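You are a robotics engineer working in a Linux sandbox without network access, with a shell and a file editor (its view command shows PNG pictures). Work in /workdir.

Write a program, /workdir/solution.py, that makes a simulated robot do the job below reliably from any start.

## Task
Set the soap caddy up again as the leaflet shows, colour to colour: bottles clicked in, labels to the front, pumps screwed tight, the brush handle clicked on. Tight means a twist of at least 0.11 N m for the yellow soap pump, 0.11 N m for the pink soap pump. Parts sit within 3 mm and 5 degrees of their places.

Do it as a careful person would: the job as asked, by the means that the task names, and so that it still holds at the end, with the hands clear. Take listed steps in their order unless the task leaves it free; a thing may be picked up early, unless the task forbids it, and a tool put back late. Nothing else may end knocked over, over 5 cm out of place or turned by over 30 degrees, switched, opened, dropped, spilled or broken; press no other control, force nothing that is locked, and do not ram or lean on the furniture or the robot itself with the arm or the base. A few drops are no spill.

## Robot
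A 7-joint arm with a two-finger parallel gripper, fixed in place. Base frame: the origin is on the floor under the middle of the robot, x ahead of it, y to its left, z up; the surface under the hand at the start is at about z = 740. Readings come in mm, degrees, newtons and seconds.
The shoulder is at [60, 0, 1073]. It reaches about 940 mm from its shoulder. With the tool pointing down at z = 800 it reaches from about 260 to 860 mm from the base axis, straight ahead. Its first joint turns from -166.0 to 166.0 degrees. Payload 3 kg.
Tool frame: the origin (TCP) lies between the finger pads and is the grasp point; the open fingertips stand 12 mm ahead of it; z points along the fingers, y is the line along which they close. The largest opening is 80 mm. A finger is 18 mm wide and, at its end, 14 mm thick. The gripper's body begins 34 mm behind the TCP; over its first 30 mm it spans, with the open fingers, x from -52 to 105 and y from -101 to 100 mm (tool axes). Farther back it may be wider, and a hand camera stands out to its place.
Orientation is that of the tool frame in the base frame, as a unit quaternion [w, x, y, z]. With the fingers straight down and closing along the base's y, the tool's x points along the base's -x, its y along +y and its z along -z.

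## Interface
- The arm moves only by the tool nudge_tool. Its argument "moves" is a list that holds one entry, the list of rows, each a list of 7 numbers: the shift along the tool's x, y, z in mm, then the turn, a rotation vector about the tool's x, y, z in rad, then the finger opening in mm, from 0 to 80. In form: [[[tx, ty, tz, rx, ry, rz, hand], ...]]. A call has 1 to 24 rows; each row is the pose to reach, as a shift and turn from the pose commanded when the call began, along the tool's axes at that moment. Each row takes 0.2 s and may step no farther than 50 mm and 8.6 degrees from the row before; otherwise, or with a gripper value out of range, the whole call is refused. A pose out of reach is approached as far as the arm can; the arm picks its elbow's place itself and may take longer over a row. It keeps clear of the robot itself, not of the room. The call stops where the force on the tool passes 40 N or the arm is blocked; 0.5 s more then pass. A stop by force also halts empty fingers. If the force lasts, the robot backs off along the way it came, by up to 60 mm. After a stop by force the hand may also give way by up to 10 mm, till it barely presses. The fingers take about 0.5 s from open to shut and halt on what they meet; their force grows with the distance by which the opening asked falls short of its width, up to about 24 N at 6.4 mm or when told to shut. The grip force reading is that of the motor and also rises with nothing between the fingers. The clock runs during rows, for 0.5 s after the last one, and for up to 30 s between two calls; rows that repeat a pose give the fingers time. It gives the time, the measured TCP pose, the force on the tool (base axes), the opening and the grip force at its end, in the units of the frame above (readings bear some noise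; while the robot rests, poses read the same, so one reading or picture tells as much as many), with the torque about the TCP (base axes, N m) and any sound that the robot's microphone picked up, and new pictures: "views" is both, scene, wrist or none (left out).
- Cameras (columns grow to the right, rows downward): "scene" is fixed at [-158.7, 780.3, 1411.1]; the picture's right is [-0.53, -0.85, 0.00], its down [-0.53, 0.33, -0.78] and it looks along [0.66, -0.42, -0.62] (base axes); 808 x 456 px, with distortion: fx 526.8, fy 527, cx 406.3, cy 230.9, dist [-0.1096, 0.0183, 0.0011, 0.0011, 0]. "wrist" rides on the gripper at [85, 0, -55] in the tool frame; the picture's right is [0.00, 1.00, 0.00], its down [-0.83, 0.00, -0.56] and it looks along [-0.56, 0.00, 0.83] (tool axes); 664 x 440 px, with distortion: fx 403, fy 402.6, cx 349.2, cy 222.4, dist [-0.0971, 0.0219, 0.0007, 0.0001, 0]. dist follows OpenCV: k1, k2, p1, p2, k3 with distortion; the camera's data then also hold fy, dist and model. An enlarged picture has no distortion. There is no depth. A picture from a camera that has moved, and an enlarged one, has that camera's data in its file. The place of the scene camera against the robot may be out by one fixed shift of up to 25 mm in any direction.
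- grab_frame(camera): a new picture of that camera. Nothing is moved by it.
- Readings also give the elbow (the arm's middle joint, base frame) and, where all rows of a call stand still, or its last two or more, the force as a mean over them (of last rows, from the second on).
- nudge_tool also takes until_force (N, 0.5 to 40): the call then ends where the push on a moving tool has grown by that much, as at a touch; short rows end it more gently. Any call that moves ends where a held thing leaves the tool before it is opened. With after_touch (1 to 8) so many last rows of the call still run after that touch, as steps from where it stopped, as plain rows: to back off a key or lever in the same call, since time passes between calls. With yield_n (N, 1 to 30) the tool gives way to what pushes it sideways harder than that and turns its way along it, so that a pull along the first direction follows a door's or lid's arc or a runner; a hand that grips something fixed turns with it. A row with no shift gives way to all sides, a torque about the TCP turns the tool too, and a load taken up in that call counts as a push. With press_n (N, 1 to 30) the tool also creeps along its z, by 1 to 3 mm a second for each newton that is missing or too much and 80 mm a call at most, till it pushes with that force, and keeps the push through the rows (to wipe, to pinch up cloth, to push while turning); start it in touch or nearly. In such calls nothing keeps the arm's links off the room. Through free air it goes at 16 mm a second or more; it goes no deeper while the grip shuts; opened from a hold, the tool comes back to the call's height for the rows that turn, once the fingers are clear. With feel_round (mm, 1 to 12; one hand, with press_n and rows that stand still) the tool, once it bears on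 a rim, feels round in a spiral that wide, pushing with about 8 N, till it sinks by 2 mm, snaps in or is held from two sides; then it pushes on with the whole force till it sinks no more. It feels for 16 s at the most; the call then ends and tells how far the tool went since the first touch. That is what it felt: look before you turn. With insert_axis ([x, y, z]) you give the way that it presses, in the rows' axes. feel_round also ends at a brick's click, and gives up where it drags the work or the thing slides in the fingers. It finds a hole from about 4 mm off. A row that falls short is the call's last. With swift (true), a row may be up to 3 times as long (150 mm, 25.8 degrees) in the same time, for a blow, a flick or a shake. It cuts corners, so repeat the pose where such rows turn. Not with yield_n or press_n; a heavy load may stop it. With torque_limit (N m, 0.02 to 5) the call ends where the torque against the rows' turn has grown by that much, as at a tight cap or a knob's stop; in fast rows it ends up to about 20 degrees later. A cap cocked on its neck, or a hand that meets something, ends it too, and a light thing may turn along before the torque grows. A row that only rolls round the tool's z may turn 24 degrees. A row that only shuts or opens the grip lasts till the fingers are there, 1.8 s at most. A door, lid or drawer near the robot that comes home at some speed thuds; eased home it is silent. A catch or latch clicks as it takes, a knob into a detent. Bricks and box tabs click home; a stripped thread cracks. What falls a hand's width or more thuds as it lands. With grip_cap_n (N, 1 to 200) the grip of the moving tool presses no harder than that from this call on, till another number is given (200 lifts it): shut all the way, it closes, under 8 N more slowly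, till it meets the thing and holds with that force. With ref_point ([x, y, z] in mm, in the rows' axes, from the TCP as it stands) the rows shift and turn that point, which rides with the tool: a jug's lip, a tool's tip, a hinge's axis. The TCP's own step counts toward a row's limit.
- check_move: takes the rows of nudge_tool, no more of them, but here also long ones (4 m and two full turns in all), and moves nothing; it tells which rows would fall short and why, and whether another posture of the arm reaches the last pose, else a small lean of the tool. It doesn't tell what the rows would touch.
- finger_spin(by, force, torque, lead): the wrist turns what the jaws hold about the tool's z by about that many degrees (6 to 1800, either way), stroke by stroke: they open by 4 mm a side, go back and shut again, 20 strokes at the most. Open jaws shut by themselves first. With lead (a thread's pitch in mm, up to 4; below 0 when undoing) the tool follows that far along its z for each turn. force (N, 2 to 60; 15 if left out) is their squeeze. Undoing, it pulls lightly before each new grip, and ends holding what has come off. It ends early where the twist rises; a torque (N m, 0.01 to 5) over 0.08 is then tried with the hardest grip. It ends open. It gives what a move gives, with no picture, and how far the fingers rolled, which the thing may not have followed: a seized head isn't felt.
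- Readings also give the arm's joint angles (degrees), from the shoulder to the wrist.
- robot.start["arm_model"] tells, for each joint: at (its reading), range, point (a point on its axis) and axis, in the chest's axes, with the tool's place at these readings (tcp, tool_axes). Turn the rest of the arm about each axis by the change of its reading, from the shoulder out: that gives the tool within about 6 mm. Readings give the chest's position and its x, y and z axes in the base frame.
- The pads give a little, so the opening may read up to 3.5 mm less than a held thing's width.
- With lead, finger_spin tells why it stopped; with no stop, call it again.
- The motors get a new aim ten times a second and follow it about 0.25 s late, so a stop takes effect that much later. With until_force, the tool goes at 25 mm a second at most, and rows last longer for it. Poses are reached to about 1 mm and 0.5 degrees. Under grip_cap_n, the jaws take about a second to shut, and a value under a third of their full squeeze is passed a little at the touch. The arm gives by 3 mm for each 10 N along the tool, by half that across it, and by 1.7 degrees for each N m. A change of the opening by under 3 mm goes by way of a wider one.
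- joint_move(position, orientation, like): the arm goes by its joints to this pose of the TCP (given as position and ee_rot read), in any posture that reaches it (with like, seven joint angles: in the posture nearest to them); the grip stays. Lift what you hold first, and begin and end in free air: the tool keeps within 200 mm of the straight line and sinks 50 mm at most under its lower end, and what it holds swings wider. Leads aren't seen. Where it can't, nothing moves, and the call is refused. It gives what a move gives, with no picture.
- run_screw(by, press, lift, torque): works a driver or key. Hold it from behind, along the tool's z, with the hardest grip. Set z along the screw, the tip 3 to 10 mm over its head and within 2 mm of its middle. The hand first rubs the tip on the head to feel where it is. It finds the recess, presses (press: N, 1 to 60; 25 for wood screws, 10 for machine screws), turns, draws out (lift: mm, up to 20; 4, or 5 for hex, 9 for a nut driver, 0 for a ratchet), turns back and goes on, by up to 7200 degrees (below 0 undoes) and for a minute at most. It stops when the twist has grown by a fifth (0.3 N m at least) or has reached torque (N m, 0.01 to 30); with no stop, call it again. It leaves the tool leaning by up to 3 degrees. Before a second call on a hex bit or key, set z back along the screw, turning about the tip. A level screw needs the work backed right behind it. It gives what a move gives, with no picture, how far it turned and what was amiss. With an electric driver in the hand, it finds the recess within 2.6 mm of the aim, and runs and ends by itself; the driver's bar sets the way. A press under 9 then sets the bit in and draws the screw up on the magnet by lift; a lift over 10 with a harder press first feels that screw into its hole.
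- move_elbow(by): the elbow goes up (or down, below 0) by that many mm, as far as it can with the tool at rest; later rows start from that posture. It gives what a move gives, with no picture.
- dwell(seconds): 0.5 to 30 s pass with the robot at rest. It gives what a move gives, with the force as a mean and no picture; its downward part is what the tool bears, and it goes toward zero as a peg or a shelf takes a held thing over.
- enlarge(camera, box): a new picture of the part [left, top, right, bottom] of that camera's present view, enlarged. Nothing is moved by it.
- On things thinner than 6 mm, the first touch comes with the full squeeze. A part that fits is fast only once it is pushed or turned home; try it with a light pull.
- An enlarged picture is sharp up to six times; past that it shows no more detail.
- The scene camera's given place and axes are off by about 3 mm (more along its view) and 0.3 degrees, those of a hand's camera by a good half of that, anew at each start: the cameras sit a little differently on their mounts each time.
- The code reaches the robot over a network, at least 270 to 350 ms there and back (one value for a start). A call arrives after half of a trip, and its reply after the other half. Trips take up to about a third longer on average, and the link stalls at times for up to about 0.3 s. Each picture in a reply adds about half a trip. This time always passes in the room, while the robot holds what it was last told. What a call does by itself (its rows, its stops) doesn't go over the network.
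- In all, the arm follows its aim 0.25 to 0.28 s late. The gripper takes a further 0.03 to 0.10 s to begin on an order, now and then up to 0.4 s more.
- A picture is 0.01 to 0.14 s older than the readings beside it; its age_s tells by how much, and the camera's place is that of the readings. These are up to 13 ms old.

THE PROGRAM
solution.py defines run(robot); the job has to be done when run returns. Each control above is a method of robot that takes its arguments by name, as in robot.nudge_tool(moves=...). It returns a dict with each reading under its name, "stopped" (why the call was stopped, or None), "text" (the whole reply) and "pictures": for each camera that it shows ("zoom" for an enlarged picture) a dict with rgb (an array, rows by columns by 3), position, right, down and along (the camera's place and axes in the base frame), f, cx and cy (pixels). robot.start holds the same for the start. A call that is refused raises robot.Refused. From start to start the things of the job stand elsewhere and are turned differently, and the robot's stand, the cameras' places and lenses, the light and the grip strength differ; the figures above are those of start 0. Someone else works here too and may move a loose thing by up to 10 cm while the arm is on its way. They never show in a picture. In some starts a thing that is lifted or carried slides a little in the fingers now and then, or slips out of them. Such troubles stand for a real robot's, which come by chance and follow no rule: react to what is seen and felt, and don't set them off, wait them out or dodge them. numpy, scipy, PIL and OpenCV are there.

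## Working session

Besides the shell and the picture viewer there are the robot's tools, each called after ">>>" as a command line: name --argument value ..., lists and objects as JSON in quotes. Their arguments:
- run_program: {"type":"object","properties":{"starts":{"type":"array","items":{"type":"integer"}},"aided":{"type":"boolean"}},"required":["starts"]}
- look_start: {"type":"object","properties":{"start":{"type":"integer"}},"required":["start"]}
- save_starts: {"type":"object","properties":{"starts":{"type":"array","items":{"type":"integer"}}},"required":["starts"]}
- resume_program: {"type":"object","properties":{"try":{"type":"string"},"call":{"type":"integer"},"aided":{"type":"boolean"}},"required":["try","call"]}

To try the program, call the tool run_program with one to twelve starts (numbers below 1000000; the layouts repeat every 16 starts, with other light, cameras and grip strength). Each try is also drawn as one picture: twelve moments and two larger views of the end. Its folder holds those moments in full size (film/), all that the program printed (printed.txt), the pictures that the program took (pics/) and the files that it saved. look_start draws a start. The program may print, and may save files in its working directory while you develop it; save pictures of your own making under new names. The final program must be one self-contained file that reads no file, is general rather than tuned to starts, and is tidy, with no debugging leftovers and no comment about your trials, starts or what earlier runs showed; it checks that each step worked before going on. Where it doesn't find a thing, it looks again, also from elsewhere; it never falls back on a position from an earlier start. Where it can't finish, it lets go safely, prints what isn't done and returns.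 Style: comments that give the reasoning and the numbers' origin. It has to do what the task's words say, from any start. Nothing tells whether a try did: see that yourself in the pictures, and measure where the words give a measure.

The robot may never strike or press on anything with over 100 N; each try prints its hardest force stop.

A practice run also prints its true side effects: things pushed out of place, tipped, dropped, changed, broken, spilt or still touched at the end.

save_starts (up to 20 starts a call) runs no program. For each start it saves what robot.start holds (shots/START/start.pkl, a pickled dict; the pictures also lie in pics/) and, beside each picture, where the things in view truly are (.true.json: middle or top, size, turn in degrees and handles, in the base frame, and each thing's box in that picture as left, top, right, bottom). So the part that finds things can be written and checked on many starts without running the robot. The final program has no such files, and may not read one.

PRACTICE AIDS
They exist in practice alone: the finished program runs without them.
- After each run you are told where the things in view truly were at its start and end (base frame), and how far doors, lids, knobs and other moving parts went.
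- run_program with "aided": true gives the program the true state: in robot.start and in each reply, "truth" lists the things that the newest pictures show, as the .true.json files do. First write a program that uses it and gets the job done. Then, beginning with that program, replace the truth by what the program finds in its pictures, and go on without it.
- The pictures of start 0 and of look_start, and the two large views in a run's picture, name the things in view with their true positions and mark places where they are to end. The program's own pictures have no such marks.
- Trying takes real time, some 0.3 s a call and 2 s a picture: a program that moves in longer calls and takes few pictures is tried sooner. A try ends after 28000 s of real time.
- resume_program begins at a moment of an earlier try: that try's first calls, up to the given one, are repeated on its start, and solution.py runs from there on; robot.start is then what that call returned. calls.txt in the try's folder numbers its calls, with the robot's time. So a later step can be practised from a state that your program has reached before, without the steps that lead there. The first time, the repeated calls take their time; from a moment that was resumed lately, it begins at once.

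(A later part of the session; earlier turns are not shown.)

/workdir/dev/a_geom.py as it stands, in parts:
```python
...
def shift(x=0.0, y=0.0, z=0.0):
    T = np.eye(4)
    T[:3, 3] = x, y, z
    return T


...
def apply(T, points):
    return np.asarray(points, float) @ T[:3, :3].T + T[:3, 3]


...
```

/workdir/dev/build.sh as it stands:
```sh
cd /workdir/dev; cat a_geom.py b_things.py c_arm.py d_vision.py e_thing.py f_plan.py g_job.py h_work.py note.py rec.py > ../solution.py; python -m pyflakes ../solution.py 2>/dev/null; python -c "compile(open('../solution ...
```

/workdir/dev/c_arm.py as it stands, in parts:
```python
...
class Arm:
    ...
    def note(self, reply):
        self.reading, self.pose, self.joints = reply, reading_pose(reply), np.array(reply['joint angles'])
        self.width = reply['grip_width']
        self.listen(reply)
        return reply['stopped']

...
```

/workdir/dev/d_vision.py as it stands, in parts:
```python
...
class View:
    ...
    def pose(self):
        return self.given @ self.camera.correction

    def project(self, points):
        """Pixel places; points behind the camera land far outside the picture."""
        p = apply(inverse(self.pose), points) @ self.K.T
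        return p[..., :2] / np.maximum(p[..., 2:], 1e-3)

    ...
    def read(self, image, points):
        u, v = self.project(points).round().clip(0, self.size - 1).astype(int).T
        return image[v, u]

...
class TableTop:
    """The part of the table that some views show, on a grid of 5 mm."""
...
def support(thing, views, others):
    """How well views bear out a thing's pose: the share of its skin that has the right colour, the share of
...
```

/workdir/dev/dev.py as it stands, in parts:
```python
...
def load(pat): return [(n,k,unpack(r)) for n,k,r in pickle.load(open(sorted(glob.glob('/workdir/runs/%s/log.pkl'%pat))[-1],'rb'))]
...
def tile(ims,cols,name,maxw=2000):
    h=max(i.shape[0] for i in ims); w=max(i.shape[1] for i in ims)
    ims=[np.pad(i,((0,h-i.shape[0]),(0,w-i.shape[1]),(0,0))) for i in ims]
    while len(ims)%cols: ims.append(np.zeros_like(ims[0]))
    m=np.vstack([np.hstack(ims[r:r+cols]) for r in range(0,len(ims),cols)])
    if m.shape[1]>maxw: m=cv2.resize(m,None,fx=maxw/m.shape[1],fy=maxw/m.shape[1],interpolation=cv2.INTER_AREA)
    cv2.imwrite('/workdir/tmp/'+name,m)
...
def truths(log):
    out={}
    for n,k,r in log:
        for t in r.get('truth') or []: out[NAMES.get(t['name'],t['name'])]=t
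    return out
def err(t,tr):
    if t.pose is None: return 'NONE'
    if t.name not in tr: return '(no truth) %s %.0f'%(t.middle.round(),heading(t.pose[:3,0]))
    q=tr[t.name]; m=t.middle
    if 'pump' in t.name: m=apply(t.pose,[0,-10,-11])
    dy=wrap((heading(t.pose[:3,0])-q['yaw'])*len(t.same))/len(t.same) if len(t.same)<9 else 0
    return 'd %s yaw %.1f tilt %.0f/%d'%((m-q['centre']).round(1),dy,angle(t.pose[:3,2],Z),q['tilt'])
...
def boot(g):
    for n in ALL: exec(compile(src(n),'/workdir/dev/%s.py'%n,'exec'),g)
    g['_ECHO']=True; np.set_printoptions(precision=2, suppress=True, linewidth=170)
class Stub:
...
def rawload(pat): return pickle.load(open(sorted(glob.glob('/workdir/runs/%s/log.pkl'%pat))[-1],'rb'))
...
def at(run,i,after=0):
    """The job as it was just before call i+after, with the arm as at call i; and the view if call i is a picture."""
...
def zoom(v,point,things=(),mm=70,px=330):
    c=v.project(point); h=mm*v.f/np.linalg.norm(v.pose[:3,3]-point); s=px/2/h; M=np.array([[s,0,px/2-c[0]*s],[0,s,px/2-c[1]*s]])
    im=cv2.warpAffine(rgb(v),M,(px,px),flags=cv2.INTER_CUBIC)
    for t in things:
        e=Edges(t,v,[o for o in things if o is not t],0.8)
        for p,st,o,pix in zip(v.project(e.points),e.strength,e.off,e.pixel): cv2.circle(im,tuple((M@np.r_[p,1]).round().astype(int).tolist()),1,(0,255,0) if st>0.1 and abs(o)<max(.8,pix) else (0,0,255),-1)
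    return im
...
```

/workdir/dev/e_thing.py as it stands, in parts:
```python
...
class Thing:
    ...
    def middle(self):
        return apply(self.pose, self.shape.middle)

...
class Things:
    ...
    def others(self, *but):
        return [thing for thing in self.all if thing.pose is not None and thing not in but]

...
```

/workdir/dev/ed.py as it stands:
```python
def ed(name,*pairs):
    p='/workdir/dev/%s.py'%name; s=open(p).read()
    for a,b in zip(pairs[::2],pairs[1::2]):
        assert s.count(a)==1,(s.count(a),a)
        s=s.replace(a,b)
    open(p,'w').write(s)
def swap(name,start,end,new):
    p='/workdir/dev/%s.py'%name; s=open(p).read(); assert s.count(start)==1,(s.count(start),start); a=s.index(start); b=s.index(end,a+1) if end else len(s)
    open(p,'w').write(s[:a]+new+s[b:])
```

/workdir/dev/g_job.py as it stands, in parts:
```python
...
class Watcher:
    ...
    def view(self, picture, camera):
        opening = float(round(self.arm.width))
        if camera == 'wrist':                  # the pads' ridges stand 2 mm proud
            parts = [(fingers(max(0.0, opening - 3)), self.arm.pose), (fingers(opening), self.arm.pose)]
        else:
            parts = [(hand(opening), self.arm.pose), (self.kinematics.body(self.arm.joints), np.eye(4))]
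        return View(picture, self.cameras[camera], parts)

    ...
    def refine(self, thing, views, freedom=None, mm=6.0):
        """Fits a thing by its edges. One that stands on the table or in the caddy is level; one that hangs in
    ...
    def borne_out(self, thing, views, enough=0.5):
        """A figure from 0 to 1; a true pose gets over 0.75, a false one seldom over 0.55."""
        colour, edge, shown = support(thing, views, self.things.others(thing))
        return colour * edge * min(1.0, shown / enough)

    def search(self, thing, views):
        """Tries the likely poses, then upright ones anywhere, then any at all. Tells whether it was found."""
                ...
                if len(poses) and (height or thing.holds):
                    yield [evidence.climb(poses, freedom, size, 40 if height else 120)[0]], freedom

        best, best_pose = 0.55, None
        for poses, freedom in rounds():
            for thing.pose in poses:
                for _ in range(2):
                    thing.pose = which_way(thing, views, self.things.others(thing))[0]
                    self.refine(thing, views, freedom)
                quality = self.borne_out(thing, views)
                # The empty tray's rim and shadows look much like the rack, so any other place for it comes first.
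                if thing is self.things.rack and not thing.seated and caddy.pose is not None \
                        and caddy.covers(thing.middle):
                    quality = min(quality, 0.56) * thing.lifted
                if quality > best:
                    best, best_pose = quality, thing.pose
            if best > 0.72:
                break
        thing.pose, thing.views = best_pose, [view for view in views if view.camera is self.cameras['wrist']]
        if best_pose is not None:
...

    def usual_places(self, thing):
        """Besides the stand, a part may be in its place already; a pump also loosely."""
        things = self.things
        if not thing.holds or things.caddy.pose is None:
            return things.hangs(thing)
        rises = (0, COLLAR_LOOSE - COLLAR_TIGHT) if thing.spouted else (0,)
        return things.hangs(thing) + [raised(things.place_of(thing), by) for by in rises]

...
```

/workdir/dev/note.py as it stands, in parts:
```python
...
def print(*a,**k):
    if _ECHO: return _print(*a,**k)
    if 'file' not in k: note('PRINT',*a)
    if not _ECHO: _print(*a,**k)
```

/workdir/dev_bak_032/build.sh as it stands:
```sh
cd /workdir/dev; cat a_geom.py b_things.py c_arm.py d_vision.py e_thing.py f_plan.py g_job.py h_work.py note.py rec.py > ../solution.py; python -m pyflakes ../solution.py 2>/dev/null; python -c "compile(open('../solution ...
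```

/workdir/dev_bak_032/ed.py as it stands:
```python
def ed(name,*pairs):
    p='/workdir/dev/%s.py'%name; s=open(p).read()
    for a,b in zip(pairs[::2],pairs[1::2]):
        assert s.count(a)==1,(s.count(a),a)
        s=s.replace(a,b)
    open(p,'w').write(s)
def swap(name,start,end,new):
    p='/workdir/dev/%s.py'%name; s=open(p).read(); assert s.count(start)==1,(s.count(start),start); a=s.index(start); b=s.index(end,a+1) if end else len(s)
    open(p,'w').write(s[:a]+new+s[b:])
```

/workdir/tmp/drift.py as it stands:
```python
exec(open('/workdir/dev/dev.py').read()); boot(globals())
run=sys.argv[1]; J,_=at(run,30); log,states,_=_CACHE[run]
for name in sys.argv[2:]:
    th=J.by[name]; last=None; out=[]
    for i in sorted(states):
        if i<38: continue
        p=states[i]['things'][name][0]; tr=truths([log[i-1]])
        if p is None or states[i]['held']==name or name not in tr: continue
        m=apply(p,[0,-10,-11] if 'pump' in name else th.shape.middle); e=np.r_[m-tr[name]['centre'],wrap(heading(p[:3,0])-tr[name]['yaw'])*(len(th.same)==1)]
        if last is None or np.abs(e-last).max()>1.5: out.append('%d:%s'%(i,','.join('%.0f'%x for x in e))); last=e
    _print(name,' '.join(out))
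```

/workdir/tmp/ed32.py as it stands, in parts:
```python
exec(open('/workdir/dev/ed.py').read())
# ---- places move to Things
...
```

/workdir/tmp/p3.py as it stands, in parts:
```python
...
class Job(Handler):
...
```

View /workdir/tmp/a.png

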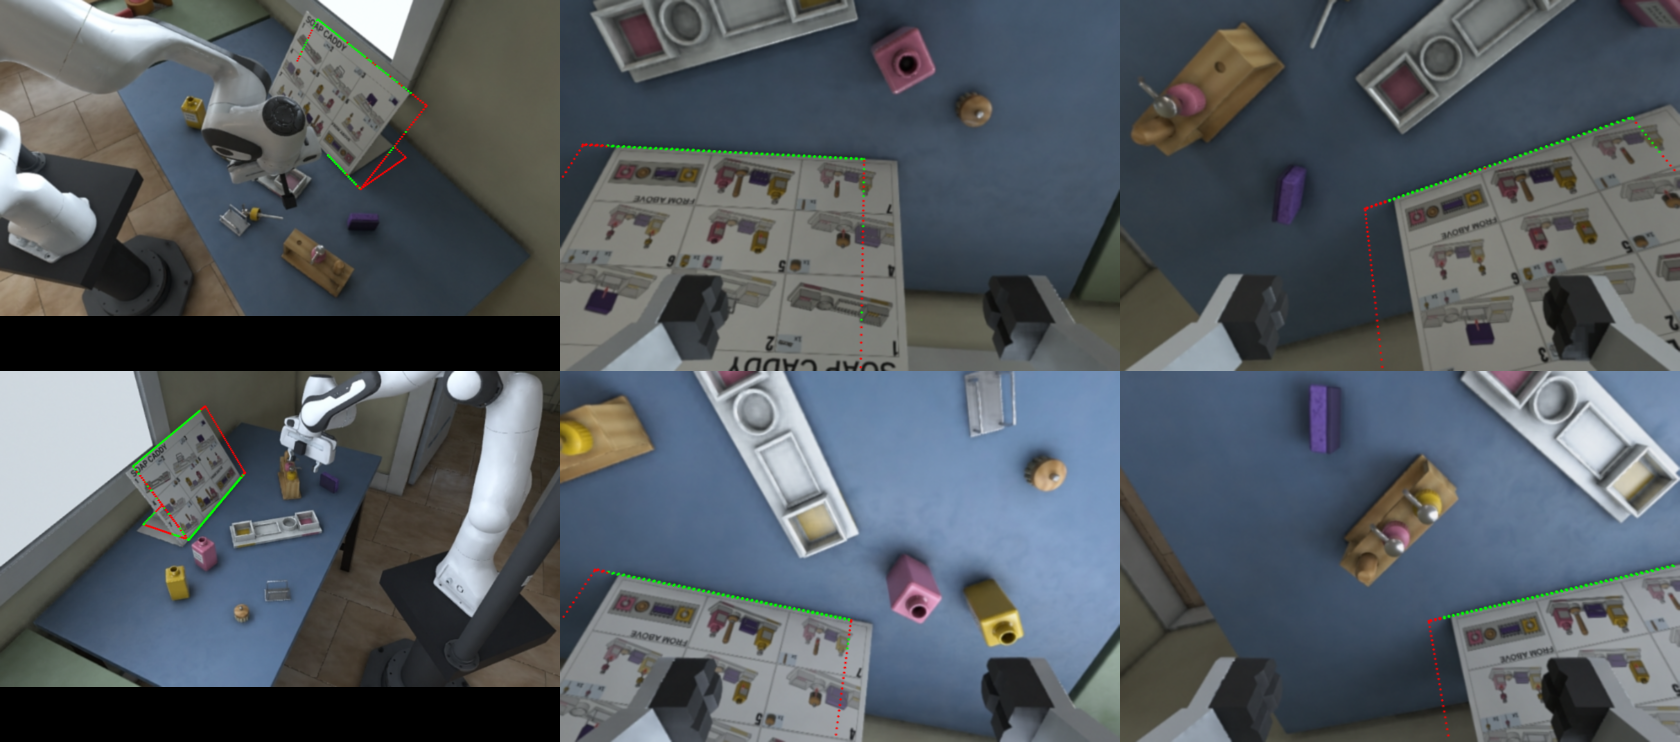

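```bash
cd /workdir; export OMP_NUM_THREADS=1 OPENBLAS_NUM_THREADS=1; python - <<'E'
exec(open('/workdir/dev/ed.py').read())
ed('g_job','''                    self.refine(thing, views, freedom)
                quality''','''                    self.refine(thing, views, freedom)
                    if thing.printed:
                        self.slide(thing, views)
                quality''',
'''    def usual_places(self''','''    def slide(self, thing, views):
        """The leaflet's long edges don't tell where it is along them, and the wall behind is as grey as it is."""
        poses, qualities = [thing.pose @ shift(x) for x in np.arange(-90, 91, 2.5)], []
        for thing.pose in poses:
            qualities.append(self.borne_out(thing, views))
        thing.pose = poses[np.argmax(qualities)]

    def usual_places(self''')
E
cat > tmp/t20.py <<'E'
exec(open('/workdir/dev/dev.py').read()); boot(globals())
for run in sys.argv[1:]:
    log=load(run); J=Job(Stub(log[0][2])); vs=[]
    for n,k,r in log[:30]:
        if 'position' in r: J.arm.note(r)
        if n=='grab_frame' and len(vs)<5: vs.append(J.view(r['pictures']['wrist'],'wrist'))
    J.table=TableTop(vs); tr=truths(log[:42]); t0=time.time(); out=[]
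    for t in J.things.all:
        J.search(t,vs)
        if t.pose is None or t.name not in tr: out.append(t.name+' NONE'); continue
        m=apply(t.pose,[0,-10,-11]) if 'pump' in t.name else t.middle; d=m-tr[t.name]['centre']
        if t.printed or np.linalg.norm(d)>6: out.append('%s %s q%.2f'%(t.name,err(t,tr),J.borne_out(t,vs)))
    print(run,'%.0fs'%(time.time()-t0),'; '.join(out))
E
python tmp/t20.py 032_start7 032_start4 031_start1 031_start12 > tmp/o1.txt 2>&1 & python tmp/t20.py 032_start9 032_start5 031_start11 031_start7; wait; cat tmp/o1.txt
```

```text
032_start9 34s leaflet d [-2.7 -0.7 -1.4] yaw 0.3 tilt 0/0 q0.91
032_start5 31s leaflet d [-1.2 -1.9 -1.4] yaw 0.5 tilt 0/0 q0.87
031_start11 35s leaflet d [ 0.5 -5.3 -1.4] yaw 0.3 tilt 0/0 q0.91
031_start7 38s leaflet d [-1.2 -5.1 -1.4] yaw -0.6 tilt 0/0 q0.90; yellow pump d [  0.6 -12.  -15. ] yaw 174.2 tilt 99/101 q0.93
032_start7 38s leaflet d [-1.4 -4.7 -1.4] yaw -0.6 tilt 0/0 q0.90; yellow pump d [ -1.9 -10.6  -0.6] yaw 10.2 tilt 99/101 q0.94
032_start4 33s leaflet d [ 1.5  2.4 -1.4] yaw -0.0 tilt 0/0 q0.92
031_start1 38s leaflet d [-0.8  1.2 -1.4] yaw -0.1 tilt 0/0 q0.92
031_start12 34s leaflet d [ 0.1 -2.5 -1.4] yaw -0.1 tilt 0/0 q0.89
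```

```bash
cd /workdir; bash dev/build.sh
```

```text
(no output)
```

>>> run_program --starts '[5,32,34,35,38,40,42,45,46,47]' --aided true

```text
start 5: the program ran to its end; ended at 945 s after 408 calls; force stops 0; side effects: none; picture: runs/033_start5/film.png
truly, at the start (base frame, mm): soap caddy middle [379.0, 319.0, 760.0], turned -152.0 degrees; sponge rack middle [133.0, 377.0, 763.0], turned -42.0 degrees; scouring sponge middle [567.0, -29.0, 768.0], turned 3.0 degrees; brush head middle [259.0, 424.0, 763.0], turned -50.0 degrees; dish soap bottle middle [168.0, 455.0, 796.0], turned -84.0 degrees; yellow soap pump middle [539.0, 186.0, 811.0], turned -31.0 degrees; hand soap bottle middle [341.0, 538.0, 796.0], turned -96.0 degrees; pink soap pump middle [586.0, 157.0, 811.0], turned -31.0 degrees; brush handle middle [639.0, 138.0, 806.0], turned -31.0 degrees; drying stand middle [592.0, 166.0, 781.0], turned -31.0 degrees
truly, at the end (base frame, mm): soap caddy middle [379.0, 318.0, 760.0], turned -152.0 degrees; sponge rack middle [407.0, 332.0, 777.0], turned 27.0 degrees; scouring sponge middle [406.0, 331.0, 786.0], turned -153.0 degrees; brush head middle [335.0, 294.0, 777.0], turned -33.0 degrees; dish soap bottle middle [479.0, 370.0, 810.0], turned -153.0 degrees; yellow soap pump middle [474.0, 379.0, 841.0], turned -152.0 degrees; hand soap bottle middle [279.0, 266.0, 810.0], turned -153.0 degrees; pink soap pump middle [274.0, 275.0, 841.0], turned -155.0 degrees; brush handle middle [335.0, 294.0, 848.0], turned -3.0 degrees; drying stand middle [591.0, 166.0, 781.0], turned -31.0 degrees
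The caddy is set up.
calls 408 cpu 137

start 32: the program ran to its end; ended at 1253 s after 544 calls; force stops 0; side effects: none; picture: runs/033_start32/film.png
truly, at the start (base frame, mm): soap caddy middle [565.0, 379.0, 760.0], turned -144.0 degrees; sponge rack middle [469.0, 534.0, 763.0], turned 162.0 degrees; scouring sponge middle [546.0, 200.0, 768.0], turned -149.0 degrees; brush head middle [332.0, 747.0, 763.0], turned -2.0 degrees; dish soap bottle middle [336.0, 571.0, 796.0], turned 39.0 degrees; yellow soap pump middle [734.0, 341.0, 811.0], turned -70.0 degrees; hand soap bottle middle [405.0, 610.0, 796.0], turned 44.0 degrees; pink soap pump middle [752.0, 289.0, 811.0], turned -70.0 degrees; brush handle middle [781.0, 241.0, 806.0], turned -70.0 degrees; drying stand middle [762.0, 293.0, 781.0], turned -70.0 degrees
truly, at the end (base frame, mm): soap caddy middle [564.0, 377.0, 760.0], turned -145.0 degrees; sponge rack middle [589.0, 394.0, 777.0], turned -145.0 degrees; scouring sponge middle [589.0, 394.0, 786.0], turned -145.0 degrees; brush head middle [524.0, 350.0, 777.0], turned -32.0 degrees; dish soap bottle middle [656.0, 443.0, 810.0], turned -144.0 degrees; yellow soap pump middle [650.0, 451.0, 841.0], turned -146.0 degrees; hand soap bottle middle [472.0, 312.0, 810.0], turned -145.0 degrees; pink soap pump middle [466.0, 320.0, 841.0], turned -143.0 degrees; brush handle middle [524.0, 350.0, 848.0], turned -57.0 degrees; drying stand middle [762.0, 293.0, 781.0], turned -70.0 degrees
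pink pump facing the front: the spout is -12 degrees off
The caddy is set up.
calls 544 cpu 171

start 34: the program ran to its end; ended at 990 s after 445 calls; force stops 0; side effects: none; picture: runs/033_start34/film.png
truly, at the start (base frame, mm): soap caddy middle [494.0, 249.0, 760.0], turned 32.0 degrees; sponge rack middle [299.0, 452.0, 763.0], turned 139.0 degrees; scouring sponge middle [656.0, 50.0, 768.0], turned 59.0 degrees; brush head middle [487.0, 425.0, 763.0], turned 10.0 degrees; dish soap bottle middle [276.0, 627.0, 796.0], turned -70.0 degrees; yellow soap pump middle [713.0, 225.0, 811.0], turned -69.0 degrees; hand soap bottle middle [383.0, 370.0, 796.0], turned -11.0 degrees; pink soap pump middle [733.0, 173.0, 811.0], turned -69.0 degrees; brush handle middle [762.0, 125.0, 806.0], turned -69.0 degrees; leaflet middle [744.0, 472.0, 873.0], turned -40.0 degrees
truly, at the end (base frame, mm): soap caddy middle [494.0, 249.0, 760.0], turned 32.0 degrees; sponge rack middle [469.0, 233.0, 777.0], turned 32.0 degrees; scouring sponge middle [469.0, 233.0, 786.0], turned 32.0 degrees; brush head middle [537.0, 277.0, 777.0], turned 3.0 degrees; dish soap bottle middle [399.0, 189.0, 810.0], turned 34.0 degrees; yellow soap pump middle [404.0, 180.0, 841.0], turned 29.0 degrees; hand soap bottle middle [590.0, 310.0, 810.0], turned 31.0 degrees; pink soap pump middle [595.0, 301.0, 841.0], turned 30.0 degrees; brush handle middle [537.0, 277.0, 848.0], turned -57.0 degrees; drying stand middle [742.0, 177.0, 781.0], turned -69.0 degrees
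rack in place: the rack is not where it was
rack in place: the rack is not where it was
The caddy is set up.
calls 445 cpu 155

start 35: the program ran to its end; ended at 1022 s after 436 calls; force stops 0; side effects: none; picture: runs/033_start35/film.png
truly, at the start (base frame, mm): soap caddy middle [414.0, 318.0, 760.0], turned 30.0 degrees; sponge rack middle [292.0, 698.0, 763.0], turned 146.0 degrees; scouring sponge middle [541.0, 111.0, 768.0], turned 138.0 degrees; brush head middle [293.0, 418.0, 763.0], turned -149.0 degrees; dish soap bottle middle [212.0, 619.0, 796.0], turned -135.0 degrees; yellow soap pump middle [661.0, 239.0, 811.0], turned -51.0 degrees; hand soap bottle middle [249.0, 494.0, 796.0], turned -10.0 degrees; pink soap pump middle [695.0, 196.0, 811.0], turned -51.0 degrees; brush handle middle [738.0, 160.0, 806.0], turned -51.0 degrees; drying stand middle [703.0, 203.0, 781.0], turned -51.0 degrees
truly, at the end (base frame, mm): soap caddy middle [413.0, 317.0, 760.0], turned 31.0 degrees; sponge rack middle [387.0, 302.0, 777.0], turned -150.0 degrees; scouring sponge middle [387.0, 302.0, 786.0], turned 31.0 degrees; brush head middle [455.0, 343.0, 777.0], turned -116.0 degrees; dish soap bottle middle [315.0, 260.0, 810.0], turned 32.0 degrees; yellow soap pump middle [320.0, 251.0, 841.0], turned 28.0 degrees; hand soap bottle middle [510.0, 375.0, 810.0], turned 30.0 degrees; pink soap pump middle [514.0, 366.0, 841.0], turned 27.0 degrees; brush handle middle [455.0, 343.0, 848.0], turned -17.0 degrees; leaflet middle [647.0, 515.0, 873.0], turned -52.0 degrees; drying stand middle [703.0, 203.0, 781.0], turned -51.0 degrees
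brush head in place: the brush head is not where it was
The caddy is set up.
calls 436 cpu 153

start 38: the program ran to its end; ended at 958 s after 430 calls; force stops 0; side effects: none; picture: runs/033_start38/film.png
truly, at the start (base frame, mm): soap caddy middle [560.0, 293.0, 760.0], turned 60.0 degrees; sponge rack middle [449.0, 567.0, 763.0], turned 118.0 degrees; scouring sponge middle [631.0, 57.0, 768.0], turned 130.0 degrees; brush head middle [404.0, 352.0, 763.0], turned 95.0 degrees; dish soap bottle middle [226.0, 604.0, 796.0], turned -55.0 degrees; yellow soap pump middle [683.0, 103.0, 811.0], turned -34.0 degrees; hand soap bottle middle [327.0, 536.0, 796.0], turned -10.0 degrees; pink soap pump middle [728.0, 72.0, 811.0], turned -34.0 degrees; brush handle middle [779.0, 50.0, 806.0], turned -34.0 degrees; drying stand middle [734.0, 81.0, 781.0], turned -34.0 degrees
truly, at the end (base frame, mm): soap caddy middle [560.0, 292.0, 760.0], turned 60.0 degrees; sponge rack middle [544.0, 265.0, 777.0], turned 60.0 degrees; scouring sponge middle [545.0, 265.0, 786.0], turned 60.0 degrees; brush head middle [585.0, 335.0, 777.0], turned 81.0 degrees; dish soap bottle middle [504.0, 194.0, 810.0], turned 60.0 degrees; yellow soap pump middle [513.0, 189.0, 841.0], turned 61.0 degrees; hand soap bottle middle [617.0, 390.0, 810.0], turned 60.0 degrees; pink soap pump middle [625.0, 385.0, 841.0], turned 59.0 degrees; brush handle middle [585.0, 335.0, 848.0], turned -2.0 degrees; leaflet middle [751.0, 591.0, 873.0], turned -43.0 degrees; drying stand middle [734.0, 81.0, 781.0], turned -34.0 degrees
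pink pump on its bottle: there is no clear way for the pink pump
The caddy is set up.
calls 430 cpu 165

start 40: the program ran to its end; ended at 907 s after 412 calls; force stops 0; side effects: none; picture: runs/033_start40/film.png
truly, at the start (base frame, mm): soap caddy middle [536.0, 285.0, 760.0], turned -42.0 degrees; sponge rack middle [431.0, 622.0, 763.0], turned -3.0 degrees; scouring sponge middle [325.0, 257.0, 768.0], turned -95.0 degrees; brush head middle [590.0, 389.0, 763.0], turned 98.0 degrees; dish soap bottle middle [215.0, 566.0, 796.0], turned 164.0 degrees; yellow soap pump middle [762.0, 212.0, 811.0], turned -71.0 degrees; hand soap bottle middle [272.0, 412.0, 796.0], turned -113.0 degrees; pink soap pump middle [780.0, 160.0, 811.0], turned -71.0 degrees; brush handle middle [808.0, 112.0, 806.0], turned -71.0 degrees
truly, at the end (base frame, mm): soap caddy middle [536.0, 285.0, 760.0], turned -42.0 degrees; sponge rack middle [512.0, 307.0, 777.0], turned -42.0 degrees; scouring sponge middle [513.0, 306.0, 786.0], turned -42.0 degrees; brush head middle [573.0, 252.0, 777.0], turned 75.0 degrees; dish soap bottle middle [452.0, 362.0, 810.0], turned -44.0 degrees; yellow soap pump middle [446.0, 354.0, 841.0], turned -41.0 degrees; hand soap bottle middle [619.0, 209.0, 810.0], turned -42.0 degrees; pink soap pump middle [612.0, 202.0, 841.0], turned -43.0 degrees; brush handle middle [573.0, 252.0, 848.0], turned -45.0 degrees
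The caddy is set up.
calls 412 cpu 146

start 42: the program ran to its end; ended at 1346 s after 567 calls; force stops 0; side effects: none; picture: runs/033_start42/film.png
truly, at the start (base frame, mm): soap caddy middle [539.0, 383.0, 760.0], turned -160.0 degrees; sponge rack middle [237.0, 569.0, 763.0], turned -121.0 degrees; scouring sponge middle [475.0, 140.0, 768.0], turned -40.0 degrees; brush head middle [279.0, 351.0, 763.0], turned -29.0 degrees; dish soap bottle middle [264.0, 755.0, 796.0], turned -64.0 degrees; yellow soap pump middle [618.0, 202.0, 811.0], turned -72.0 degrees; hand soap bottle middle [378.0, 500.0, 796.0], turned -179.0 degrees; pink soap pump middle [635.0, 150.0, 811.0], turned -72.0 degrees; brush handle middle [662.0, 101.0, 806.0], turned -72.0 degrees
truly, at the end (base frame, mm): soap caddy middle [538.0, 383.0, 760.0], turned -160.0 degrees; sponge rack middle [569.0, 393.0, 777.0], turned -160.0 degrees; scouring sponge middle [567.0, 393.0, 786.0], turned -159.0 degrees; brush head middle [492.0, 365.0, 777.0], turned -35.0 degrees; dish soap bottle middle [644.0, 422.0, 810.0], turned -161.0 degrees; yellow soap pump middle [641.0, 432.0, 841.0], turned -160.0 degrees; hand soap bottle middle [433.0, 343.0, 810.0], turned -159.0 degrees; pink soap pump middle [429.0, 353.0, 841.0], turned -159.0 degrees; brush handle middle [492.0, 365.0, 848.0], turned -41.0 degrees; leaflet middle [673.0, 656.0, 873.0], turned -43.0 degrees; drying stand middle [645.0, 153.0, 781.0], turned -72.0 degrees
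rack in place: the fingers touched something on the way to the rack
rack in place: the fingers touched something on the way to the rack
rack in place: the fingers touched something on the way to the rack
rack in place: the fingers touched something on the way to the rack
rack in place: the fingers touched something on the way to the rack
rack in place: the fingers closed to 0 mm on the rack
brush head in place: the thing slipped out of the fingers
pink bottle clicked in place: the thing slipped out of the fingers
The caddy is set up.
calls 567 cpu 291

start 45: the program ran to its end; ended at 2030 s after 887 calls; force stops 0; side effects: none; picture: runs/033_start45/film.png
truly, at the start (base frame, mm): soap caddy middle [447.0, 355.0, 760.0], turned -139.0 degrees; sponge rack middle [59.0, 546.0, 763.0], turned 66.0 degrees; scouring sponge middle [429.0, 133.0, 768.0], turned -72.0 degrees; brush head middle [119.0, 439.0, 763.0], turned 91.0 degrees; dish soap bottle middle [390.0, 627.0, 796.0], turned -65.0 degrees; yellow soap pump middle [635.0, 320.0, 811.0], turned -72.0 degrees; hand soap bottle middle [438.0, 520.0, 796.0], turned 114.0 degrees; pink soap pump middle [653.0, 267.0, 811.0], turned -72.0 degrees; brush handle middle [680.0, 218.0, 806.0], turned -72.0 degrees
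truly, at the end (base frame, mm): soap caddy middle [447.0, 355.0, 760.0], turned -139.0 degrees; sponge rack middle [471.0, 375.0, 777.0], turned 41.0 degrees; scouring sponge middle [471.0, 374.0, 786.0], turned -139.0 degrees; brush head middle [409.0, 322.0, 777.0], turned 49.0 degrees; dish soap bottle middle [532.0, 429.0, 810.0], turned -139.0 degrees; yellow soap pump middle [525.0, 437.0, 841.0], turned -139.0 degrees; hand soap bottle middle [362.0, 281.0, 810.0], turned -140.0 degrees; pink soap pump middle [354.0, 287.0, 841.0], turned -129.0 degrees; brush handle middle [409.0, 322.0, 848.0], turned -49.0 degrees; drying stand middle [662.0, 271.0, 781.0], turned -72.0 degrees; leaflet middle [761.0, 516.0, 873.0], turned -45.0 degrees
pink pump on its bottle: the pink pump has shifted
pink pump facing the front: the spout is -11 degrees off
pink pump facing the front: the spout is 9 degrees off
pink pump facing the front: the spout is -12 degrees off
The caddy is set up.
calls 887 cpu 217

start 46: the program ran to its end; ended at 964 s after 408 calls; force stops 0; side effects: none; picture: runs/033_start46/film.png
truly, at the start (base frame, mm): soap caddy middle [563.0, 352.0, 760.0], turned -34.0 degrees; sponge rack middle [309.0, 403.0, 763.0], turned -153.0 degrees; scouring sponge middle [597.0, 21.0, 768.0], turned -51.0 degrees; brush head middle [449.0, 233.0, 763.0], turned 83.0 degrees; dish soap bottle middle [277.0, 533.0, 796.0], turned -128.0 degrees; yellow soap pump middle [778.0, 254.0, 811.0], turned -72.0 degrees; hand soap bottle middle [422.0, 587.0, 796.0], turned 119.0 degrees; pink soap pump middle [795.0, 201.0, 811.0], turned -72.0 degrees; brush handle middle [821.0, 152.0, 806.0], turned -72.0 degrees
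truly, at the end (base frame, mm): soap caddy middle [564.0, 351.0, 760.0], turned -34.0 degrees; sponge rack middle [537.0, 369.0, 777.0], turned 146.0 degrees; scouring sponge middle [538.0, 368.0, 786.0], turned -34.0 degrees; brush head middle [606.0, 323.0, 777.0], turned 87.0 degrees; dish soap bottle middle [470.0, 414.0, 810.0], turned -35.0 degrees; yellow soap pump middle [464.0, 406.0, 841.0], turned -34.0 degrees; hand soap bottle middle [657.0, 288.0, 810.0], turned -35.0 degrees; pink soap pump middle [651.0, 280.0, 841.0], turned -35.0 degrees; brush handle middle [606.0, 323.0, 848.0], turned -55.0 degrees; drying stand middle [805.0, 204.0, 781.0], turned -72.0 degrees
The caddy is set up.
calls 408 cpu 161

start 47: the program ran to its end; ended at 1009 s after 431 calls; force stops 0; side effects: none; picture: runs/033_start47/film.png
truly, at the start (base frame, mm): soap caddy middle [492.0, 341.0, 760.0], turned -39.0 degrees; sponge rack middle [213.0, 457.0, 763.0], turned -44.0 degrees; scouring sponge middle [608.0, 72.0, 768.0], turned -120.0 degrees; brush head middle [359.0, 263.0, 763.0], turned -164.0 degrees; dish soap bottle middle [313.0, 618.0, 796.0], turned -166.0 degrees; yellow soap pump middle [773.0, 288.0, 811.0], turned -39.0 degrees; hand soap bottle middle [327.0, 507.0, 796.0], turned -30.0 degrees; pink soap pump middle [815.0, 253.0, 811.0], turned -39.0 degrees; brush handle middle [864.0, 226.0, 806.0], turned -39.0 degrees; drying stand middle [822.0, 261.0, 781.0], turned -39.0 degrees
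truly, at the end (base frame, mm): soap caddy middle [489.0, 340.0, 760.0], turned -40.0 degrees; sponge rack middle [466.0, 361.0, 777.0], turned -40.0 degrees; scouring sponge middle [466.0, 361.0, 786.0], turned -40.0 degrees; brush head middle [527.0, 307.0, 777.0], turned -168.0 degrees; dish soap bottle middle [402.0, 412.0, 810.0], turned -41.0 degrees; yellow soap pump middle [396.0, 404.0, 841.0], turned -41.0 degrees; hand soap bottle middle [577.0, 268.0, 810.0], turned -41.0 degrees; pink soap pump middle [570.0, 260.0, 841.0], turned -39.0 degrees; brush handle middle [527.0, 307.0, 848.0], turned -24.0 degrees; drying stand middle [822.0, 261.0, 781.0], turned -39.0 degrees; leaflet middle [612.0, 558.0, 873.0], turned -40.0 degrees
The caddy is set up.
calls 431 cpu 164
```

```bash
cd /workdir; export OMP_NUM_THREADS=1 OPENBLAS_NUM_THREADS=1; python tmp/thr.py 033_start45 033_start32 033_start5 033_start34 033_start35 033_start38 033_start40 033_start42 033_start46 033_start47 | sed -E 's/ \[[^]]*\]( \[[^]]*\])* (\[[^]]*\] TIGHT)/ \2/; s/; \[.*//' | grep -v "^$"; grep "tight \|seat pink pump\|in hand pink pump\|plan pink pump" runs/033_start45/notes.txt | grep -v done | uniq | cut -c1-140
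```

```text
== 033_start45
201 y start 172 z849:
202 y start 172 z849:
203 y start 172 z849: [894/891 z42] TIGHT true 1 seen 0.05;
294 p start 170 z849: [898/891 z42] TIGHT true -1 seen -12.02; TIGHT true -1 seen -10.94
448 p start 183 z849: [901/895 z42] TIGHT true 8 seen 8.57; TIGHT true 8 seen 9.00
596 p start 179 z849: [914/901 z42] TIGHT true -2 seen -11.95; TIGHT true -2 seen -11.95
752 p start 191 z849: [912/900 z42] TIGHT true 11 seen 1.92;
== 033_start32
176 y start 173 z849: [896/895 z42] TIGHT true -2 seen -1.76;
257 p start 160 z849: [893/893 z41] TIGHT true -13 seen -11.85; TIGHT true -13 seen -12.00
406 p start 183 z849: [905/901 z42] TIGHT true 2 seen 2.80;
== 033_start5
187 y start 171 z849: [891/890 z42] TIGHT true 1 seen 1.90;
273 p start 172 z849: [893/894 z42] TIGHT true -2 seen -0.77;
== 033_start34
223 y start 172 z849: [897/897 z42] TIGHT true -5 seen -3.95;
312 p start 171 z849: [895/892 z42] TIGHT true -1 seen 0.15;
== 033_start35
218 y start 171 z849: [897/895 z42] TIGHT true -4 seen -2.77;
303 p start 172 z849: [895/895 z42] TIGHT true -3 seen -2.29;
== 033_start38
181 y start 171 z849: [893/891 z42] TIGHT true 0 seen 0.35;
270 p start 266 z811:
299 p start 171 z849: [894/892 z42] TIGHT true -1 seen 0.06;
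== 033_start40
188 y start 172 z849: [890/889 z42] TIGHT true 3 seen 2.36;
276 p start 172 z849: [892/892 z41] TIGHT true 0 seen -0.11;
== 033_start42
343 y start 171 z849: [889/889 z42] TIGHT true 2 seen 2.56;
430 p start 171 z849: [894/891 z41] TIGHT true 0 seen 0.27;
== 033_start46
185 y start 171 z849: [893/889 z42] TIGHT true 2 seen 2.25;
270 p start 172 z849: [892/893 z42] TIGHT true -1 seen -0.15;
== 033_start47
209 y start 172 z849: [896/892 z42] TIGHT true 0 seen 0.24;
295 p start 171 z849: [891/889 z42] TIGHT true 2 seen 1.87;
[265] tight 0.05 892.00 0.75
[265] plan pink pump 0.99 tilt [0.0, 0.0] [0.0, 0.0, 17.0]
[276] plan pink pump 1.14 tilt [0.0, 0.0] [0.0, 0.0, 17.0]
[287] in hand pink pump 0.85 [0.37, 0.46, 0.51, -0.32, -1.16, 0.0]
[291] in hand pink pump 0.86 [0.17, -0.68, 0.07, 0.53, 0.23, -0.0]
[294] seat pink pump high -0.19 [-0.52, -0.62] [-0.9, -0.6, 3.7] ['pop']
[363] tight -12.02 892.00 0.98
[372] tight -10.94 892.00 3.07
[429] plan pink pump 0.09 tilt [0.0, 0.0] [0.0, 0.0, 17.0]
[441] in hand pink pump 0.87 [0.62, 0.31, 0.36, -0.25, -0.22, 0.0]
[445] in hand pink pump 0.83 [0.11, -0.01, -0.66, 0.13, -0.33, 0.0]
[448] seat pink pump high 0.27 [-0.04, -0.8] [-1.1, -0.5, 6.3] []
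[512] tight 8.57 902.94 1.72
[521] tight 9.00 902.94 3.51
[577] plan pink pump 0.16 tilt [0.0, 0.0] [0.0, 0.0, 17.0]
[589] in hand pink pump 0.81 [0.61, 0.28, 0.66, -0.14, -1.18, 0.0]
[593] in hand pink pump 0.84 [0.25, 0.22, 0.2, 0.02, -0.14, 0.0]
[596] seat pink pump high -0.83 [-1.33, 0.69] [-1.3, 2.3, 6.1] []
[667] tight -11.95 898.44 1.54
[676] tight -11.95 898.44 3.39
[733] plan pink pump 0.13 tilt [0.0, 0.0] [0.0, 0.0, 17.0]
[745] in hand pink pump 0.88 [0.6, -0.38, 0.11, 0.34, -1.05, -0.0]
[749] in hand pink pump 0.89 [0.42, 0.25, -0.06, -0.21, -0.38, -0.0]
[752] seat pink pump high -0.25 [-1.52, 0.5] [-1.2, -0.7, 3.5] ['pop']
[820] tight 1.92 910.38 1.40
```

```bash
cd /workdir; export OMP_NUM_THREADS=1 OPENBLAS_NUM_THREADS=1; sed -n 1,32p runs/033_start42/notes.txt | cut -c1-150; python tmp/drift.py 033_start42 rack | cut -c1-400; sed -n 5,16p runs/033_start34/notes.txt | cut -c1-150; python tmp/drift.py 033_start34 rack | cut -c1-400
```

```text
[41] done the table looked over True
[41] way yellow pump 3.54
[41] done yellow pump found True
[41] way pink pump 3.12
[41] done pink pump found True
[41] way rack inf
[41] aside rack [np.float64(10.139970536888647), np.float64(10.132134479010116)] [180.0, 580.0, 740.0] 64
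[49] PRINT rack in place: the fingers touched something on the way to the rack
[52] done rack in place False
[52] aside rack [np.float64(10.139970536888647), np.float64(10.132134479010116)] [180.0, 580.0, 740.0] 64
[59] PRINT rack in place: the fingers touched something on the way to the rack
[62] done rack in place False
[62] aside rack [np.float64(11.639970536888647), np.float64(11.632134479010116)] [180.0, 580.0, 740.0] 64
[69] PRINT rack in place: the fingers touched something on the way to the rack
[72] done rack in place False
[72] aside rack [np.float64(13.139970536888647), np.float64(13.132134479010116)] [180.0, 580.0, 740.0] 64
[79] PRINT rack in place: the fingers touched something on the way to the rack
[82] done rack in place False
[82] aside rack [np.float64(14.639970536888647), np.float64(14.632134479010116)] [180.0, 580.0, 740.0] 64
[89] PRINT rack in place: the fingers touched something on the way to the rack
[92] done rack in place False
[92] aside rack [np.float64(16.139970536888647), np.float64(16.132134479010116)] [180.0, 580.0, 740.0] 64
[101] PRINT rack in place: the fingers closed to 0 mm on the rack
[105] done rack in place False
[115] way rack inf
[115] done rack found True
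[115] plan rack 0.01 tilt [0.0, 0.0] [0.0, 0.0, 41.0]
[127] in hand rack 0.88 [-1.24, 0.21, 1.82, -0.37, -1.22, -0.07]
[134] in hand rack 0.91 [0.46, -0.37, 0.64, 0.47, -0.74, 0.09]
[134] track caddy [-0.56, 0.18] 0.06
[137] seat rack high -0.87 [-0.38, -0.19] [-0.8, 1.4, 3.2] []
[137] seat rack high -0.87 [-0.38, -0.19] [-0.8, 1.4, 3.2] []
rack 38:472,-64,4,-0 41:472,-66,7,-0 108:0,0,-0,-0 139:-1,-0,-0,-0 243:1,2,-0,-0 330:-2,1,-0,-0 362:-0,0,-0,-0 431:-1,2,-0,-0
[43] way pink pump 2.31
[43] done pink pump found True
[43] way rack inf
[43] plan rack 0.88 tilt [0.0, 0.0] [0.0, 0.0, 41.0]
[52] PRINT rack in place: the rack is not where it was
[55] done rack in place False
[64] way rack inf
[64] done rack found True
[64] plan rack 0.91 tilt [0.0, 0.0] [0.0, 0.0, 41.0]
[73] PRINT rack in place: the rack is not where it was
[76] done rack in place False
[86] way rack inf
rack 38:0,0,-0,0
```

```bash
cd /workdir; export OMP_NUM_THREADS=1 OPENBLAS_NUM_THREADS=1; cat > tmp/t21.py <<'E'
exec(open('/workdir/dev/dev.py').read()); boot(globals())
ims=[]
for spec in sys.argv[1:]:
    run,name,a,b=spec.split(':'); log=rawload(run)
    for i in range(int(a),int(b)+1):
        if log[i][0]=='grab_frame' and log[i][1]['camera']=='wrist':
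            J,v=at(run,i); t=J.by[name]
            if t.pose is None: continue
            u=v.project(t.middle)
            if (u>0).all() and (u<v.size).all():
                print(run,i,err(t,J.tr),np.array(support(t,[v],J.things.others(t))),'dist %.0f'%np.linalg.norm(v.pose[:3,3]-t.middle),t.middle.round())
                ims+=[zoom(v,t.middle,[t],mm=75),zoom(v,t.middle,mm=75)]
tile(ims[:18],6,'a.png')
E
python tmp/t21.py 033_start42:rack:42:60 033_start34:rack:44:53 033_start34:rack:68:74 033_start34:rack:90:96
```

```text
033_start42 44 d [471.6 -65.9   6.9] yaw 73.6 tilt 29/0 [0.64 0.73 0.24] dist 250 [709. 503. 770.]
033_start42 48 d [471.6 -65.9   6.9] yaw 73.6 tilt 29/0 [0.96 0.37 0.29] dist 138 [709. 503. 770.]
033_start42 54 d [471.6 -65.9   6.9] yaw 73.6 tilt 29/0 [0.63 0.77 0.24] dist 249 [709. 503. 770.]
033_start42 58 d [471.6 -65.9   6.9] yaw 73.6 tilt 29/0 [0.96 0.36 0.29] dist 138 [709. 503. 770.]
033_start34 48 d [ 0.3  0.4 -0.2] yaw 0.4 tilt 0/0 [0.96 0.9  1.  ] dist 243 [299. 452. 763.]
033_start34 52 d [ 1.2  0.6 -0.2] yaw 0.4 tilt 0/0 [0.75 0.75 1.  ] dist 128 [300. 453. 763.]
033_start34 69 d [ 1.1  0.  -0.2] yaw 0.2 tilt 0/0 [0.96 0.89 1.  ] dist 244 [300. 452. 763.]
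033_start34 73 d [ 1.   0.3 -0.2] yaw 0.3 tilt 0/0 [0.75 0.71 1.  ] dist 128 [300. 452. 763.]
033_start34 93 d [ 0.9  0.2 -0.2] yaw 0.4 tilt 0/0 [0.92 0.8  1.  ] dist 135 [300. 452. 763.]
```

View /workdir/tmp/a.png

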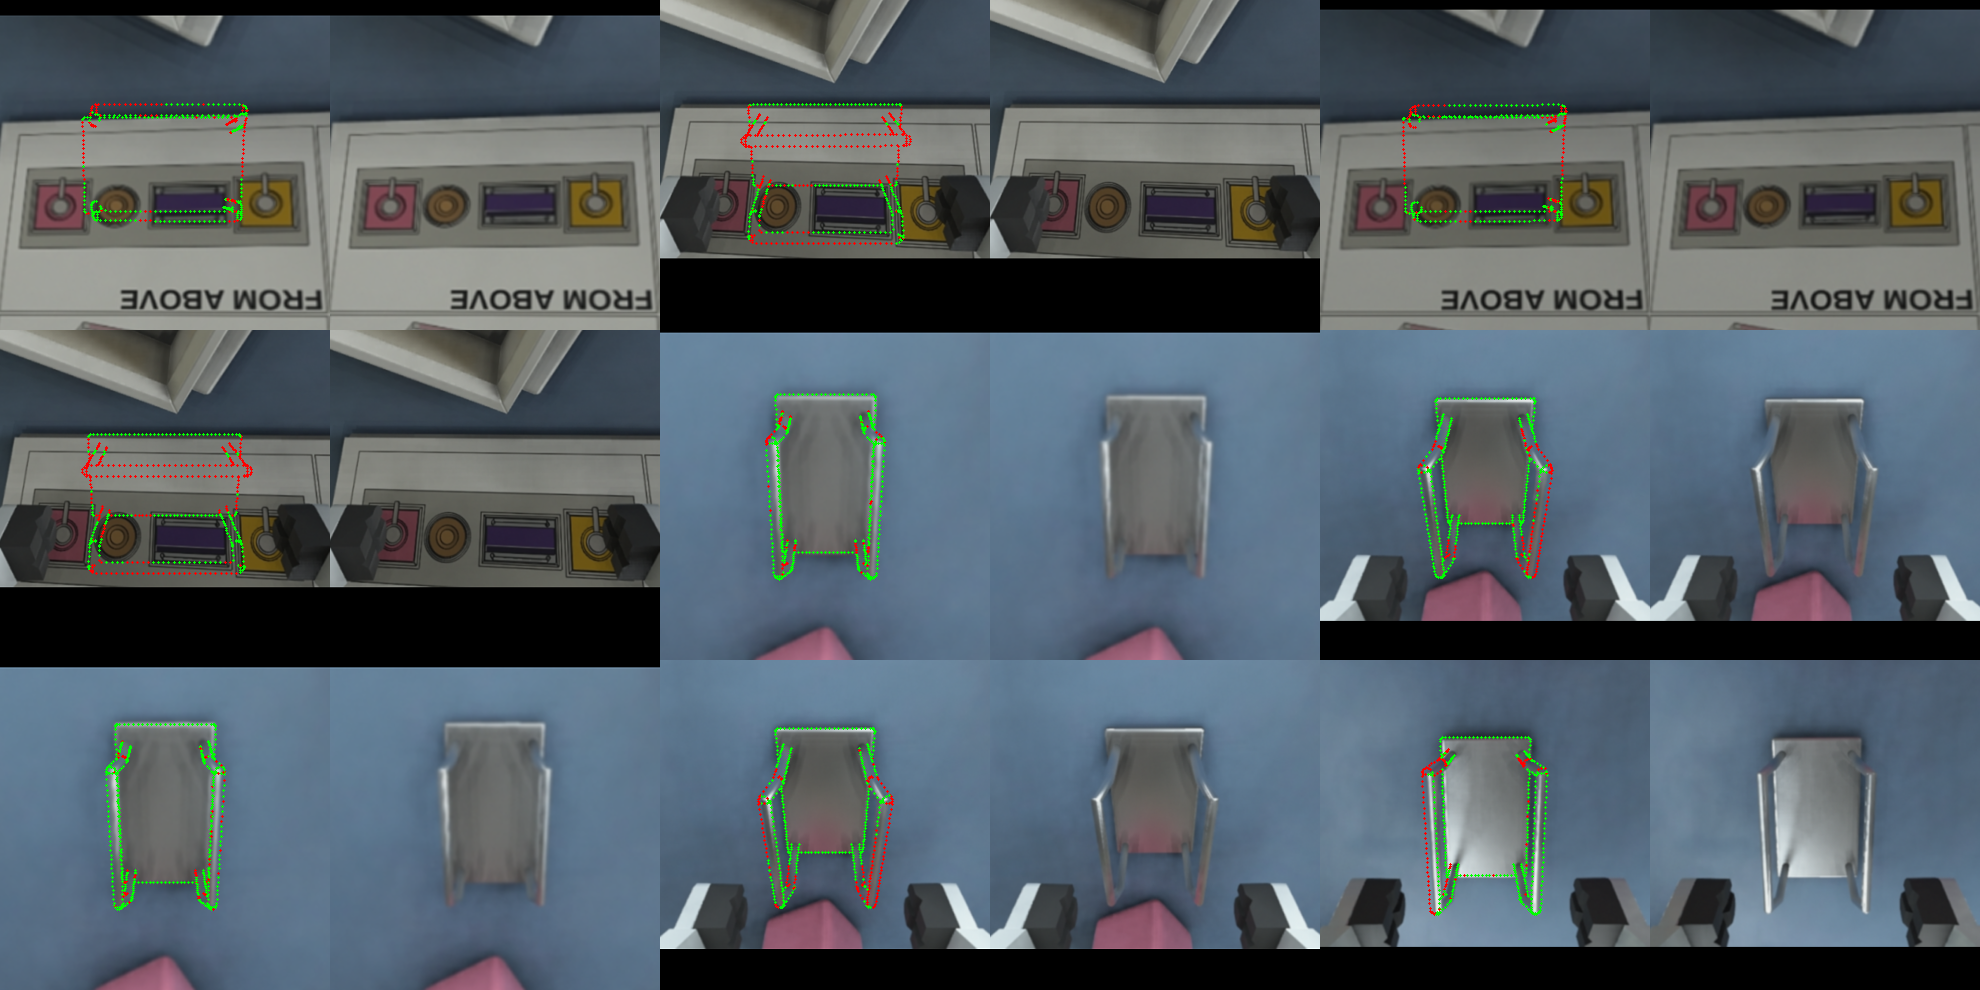

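```bash
cd /workdir; export OMP_NUM_THREADS=1 OPENBLAS_NUM_THREADS=1; grep -h "tighten\|not tight\|stroke.*True" runs/033_start45/notes.txt | cut -c1-170;  grep -h "tighten\|not tight" runs/033_start{5,32,34,35,38,40,42,46,47}/notes.txt | cut -c1-120; python tmp/thr.py 033_start45 | cut -c1-150; python tmp/drift.py 033_start32 "pink pump" | cut -c1-200; grep "way pink pump\|in hand pink pump" runs/033_start32/notes.txt | head -5
```

```text
[252] stroke 171.54 894.02 True [0.1, -0.7, 1.1] [-0.01, -0.01, 0.07] ['pop']
[254] tighten [0.18, 0.17]
[346] stroke 180.00 897.94 True [-0.1, -0.6, 0.9] [0.0, 0.04, -0.02] ['pop']
[351] tighten [0.03, 0.01, 0.18, 0.15, 0.16]
[498] stroke 180.00 900.70 True [0.1, -0.1, 1.4] [0.01, -0.01, 0.01] []
[500] tighten [0.04, 0.2]
[647] stroke 178.36 914.25 True [-0.2, 0.2, 0.6] [0.04, 0.02, -0.01] []
[651] tighten [0.03, -0.02, 0.03, 0.24]
[802] stroke 174.82 912.16 True [-0.5, -0.9, 0.1] [0.04, -0.02, -0.01] ['pop']
[804] tighten [0.03, 0.23]
[243] tighten [0.02, 0.13, 0.15, 0.16, 0.15, 0.17]
[327] tighten [0.06, 0.16, 0.1, 0.17, 0.22]
[227] tighten [0.02, 0.07, 0.22]
[312] tighten [0.09, 0.17, 0.18]
[459] tighten [0.04, 0.23]
[280] tighten [0.01, 0.13, 0.18, 0.05, 0.18, 0.16]
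[366] tighten [0.15, 0.17, 0.16]
[270] tighten [0.04, 0.12, 0.19, 0.17]
[360] tighten [0.12, 0.17, 0.16, 0.24]
[236] tighten [0.13, 0.13, 0.16, 0.16, 0.16]
[354] tighten [0.05, 0.12, 0.19, 0.16]
[246] tighten [0.15, 0.14, 0.11, 0.15, 0.13, 0.17, 0.16]
[337] tighten [0.07, 0.17, 0.14, 0.15, 0.19]
[399] tighten [0.13, 0.02, 0.15, 0.17, 0.14, 0.13, 0.15]
[483] tighten [0.06, 0.2]
[240] tighten [0.07, 0.19, 0.17]
[332] tighten [0.12, 0.15, 0.1, 0.13, 0.13, 0.14, 0.15, 0.19]
[262] tighten [0.13, 0.19, 0.16]
[353] tighten [0.12, 0.05, 0.14, 0.01, 0.17, 0.16, 0.17]
== 033_start45

201 y start 172 z849:
202 y start 172 z849:
203 y start 172 z849: [210/210 z48] [390/388 z47] [570/569 z45] [750/748 z44] [894/891 z42] TIGHT true 1 seen 0.05;
294 p start 170 z849: [195/193 z48] [375/373 z47] [555/552 z45] [735/731 z44] [898/891 z42] TIGHT true -1 seen -12.02; TIGHT true -1 seen -10.94; [613
448 p start 183 z849: [210/207 z47] [390/388 z45] [570/568 z45] [750/746 z44] [901/895 z42] TIGHT true 8 seen 8.57; TIGHT true 8 seen 9.00; [631/628 z
596 p start 179 z849: [210/209 z47] [390/389 z45] [570/569 z44] [750/749 z42] [914/901 z42] TIGHT true -2 seen -11.95; TIGHT true -2 seen -11.95; [629
752 p start 191 z849: [225/222 z47] [405/403 z45] [585/583 z44] [766/763 z42] [912/900 z42] TIGHT true 11 seen 1.92;
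pink pump 38:-2,1,-4,-1 39:-1,0,-0,-0 259:1,0,-0,12 261:2,1,-0,14 267:-3,1,0,14 276:-3,-1,0,14 277:2,-0,-1,14 287:-3,1,-0,14 290:-3,-1,-0,14 297:2,-1,-1,14 307:6,-3,0,36 308:7,-18,0,132 309:6,-19,1,14
[39] way pink pump 4.16
[250] in hand pink pump 0.83 [0.2, 0.06, 0.39, 0.13, -0.83, 0.01]
[254] in hand pink pump 0.72 [-0.49, 1.03, 0.25, -0.49, 0.25, 0.0]
[399] in hand pink pump 0.80 [0.39, -0.23, 0.31, 0.15, -0.43, -0.0]
[403] in hand pink pump 0.80 [0.25, 0.07, 0.22, -0.04, 0.0, -0.0]
```

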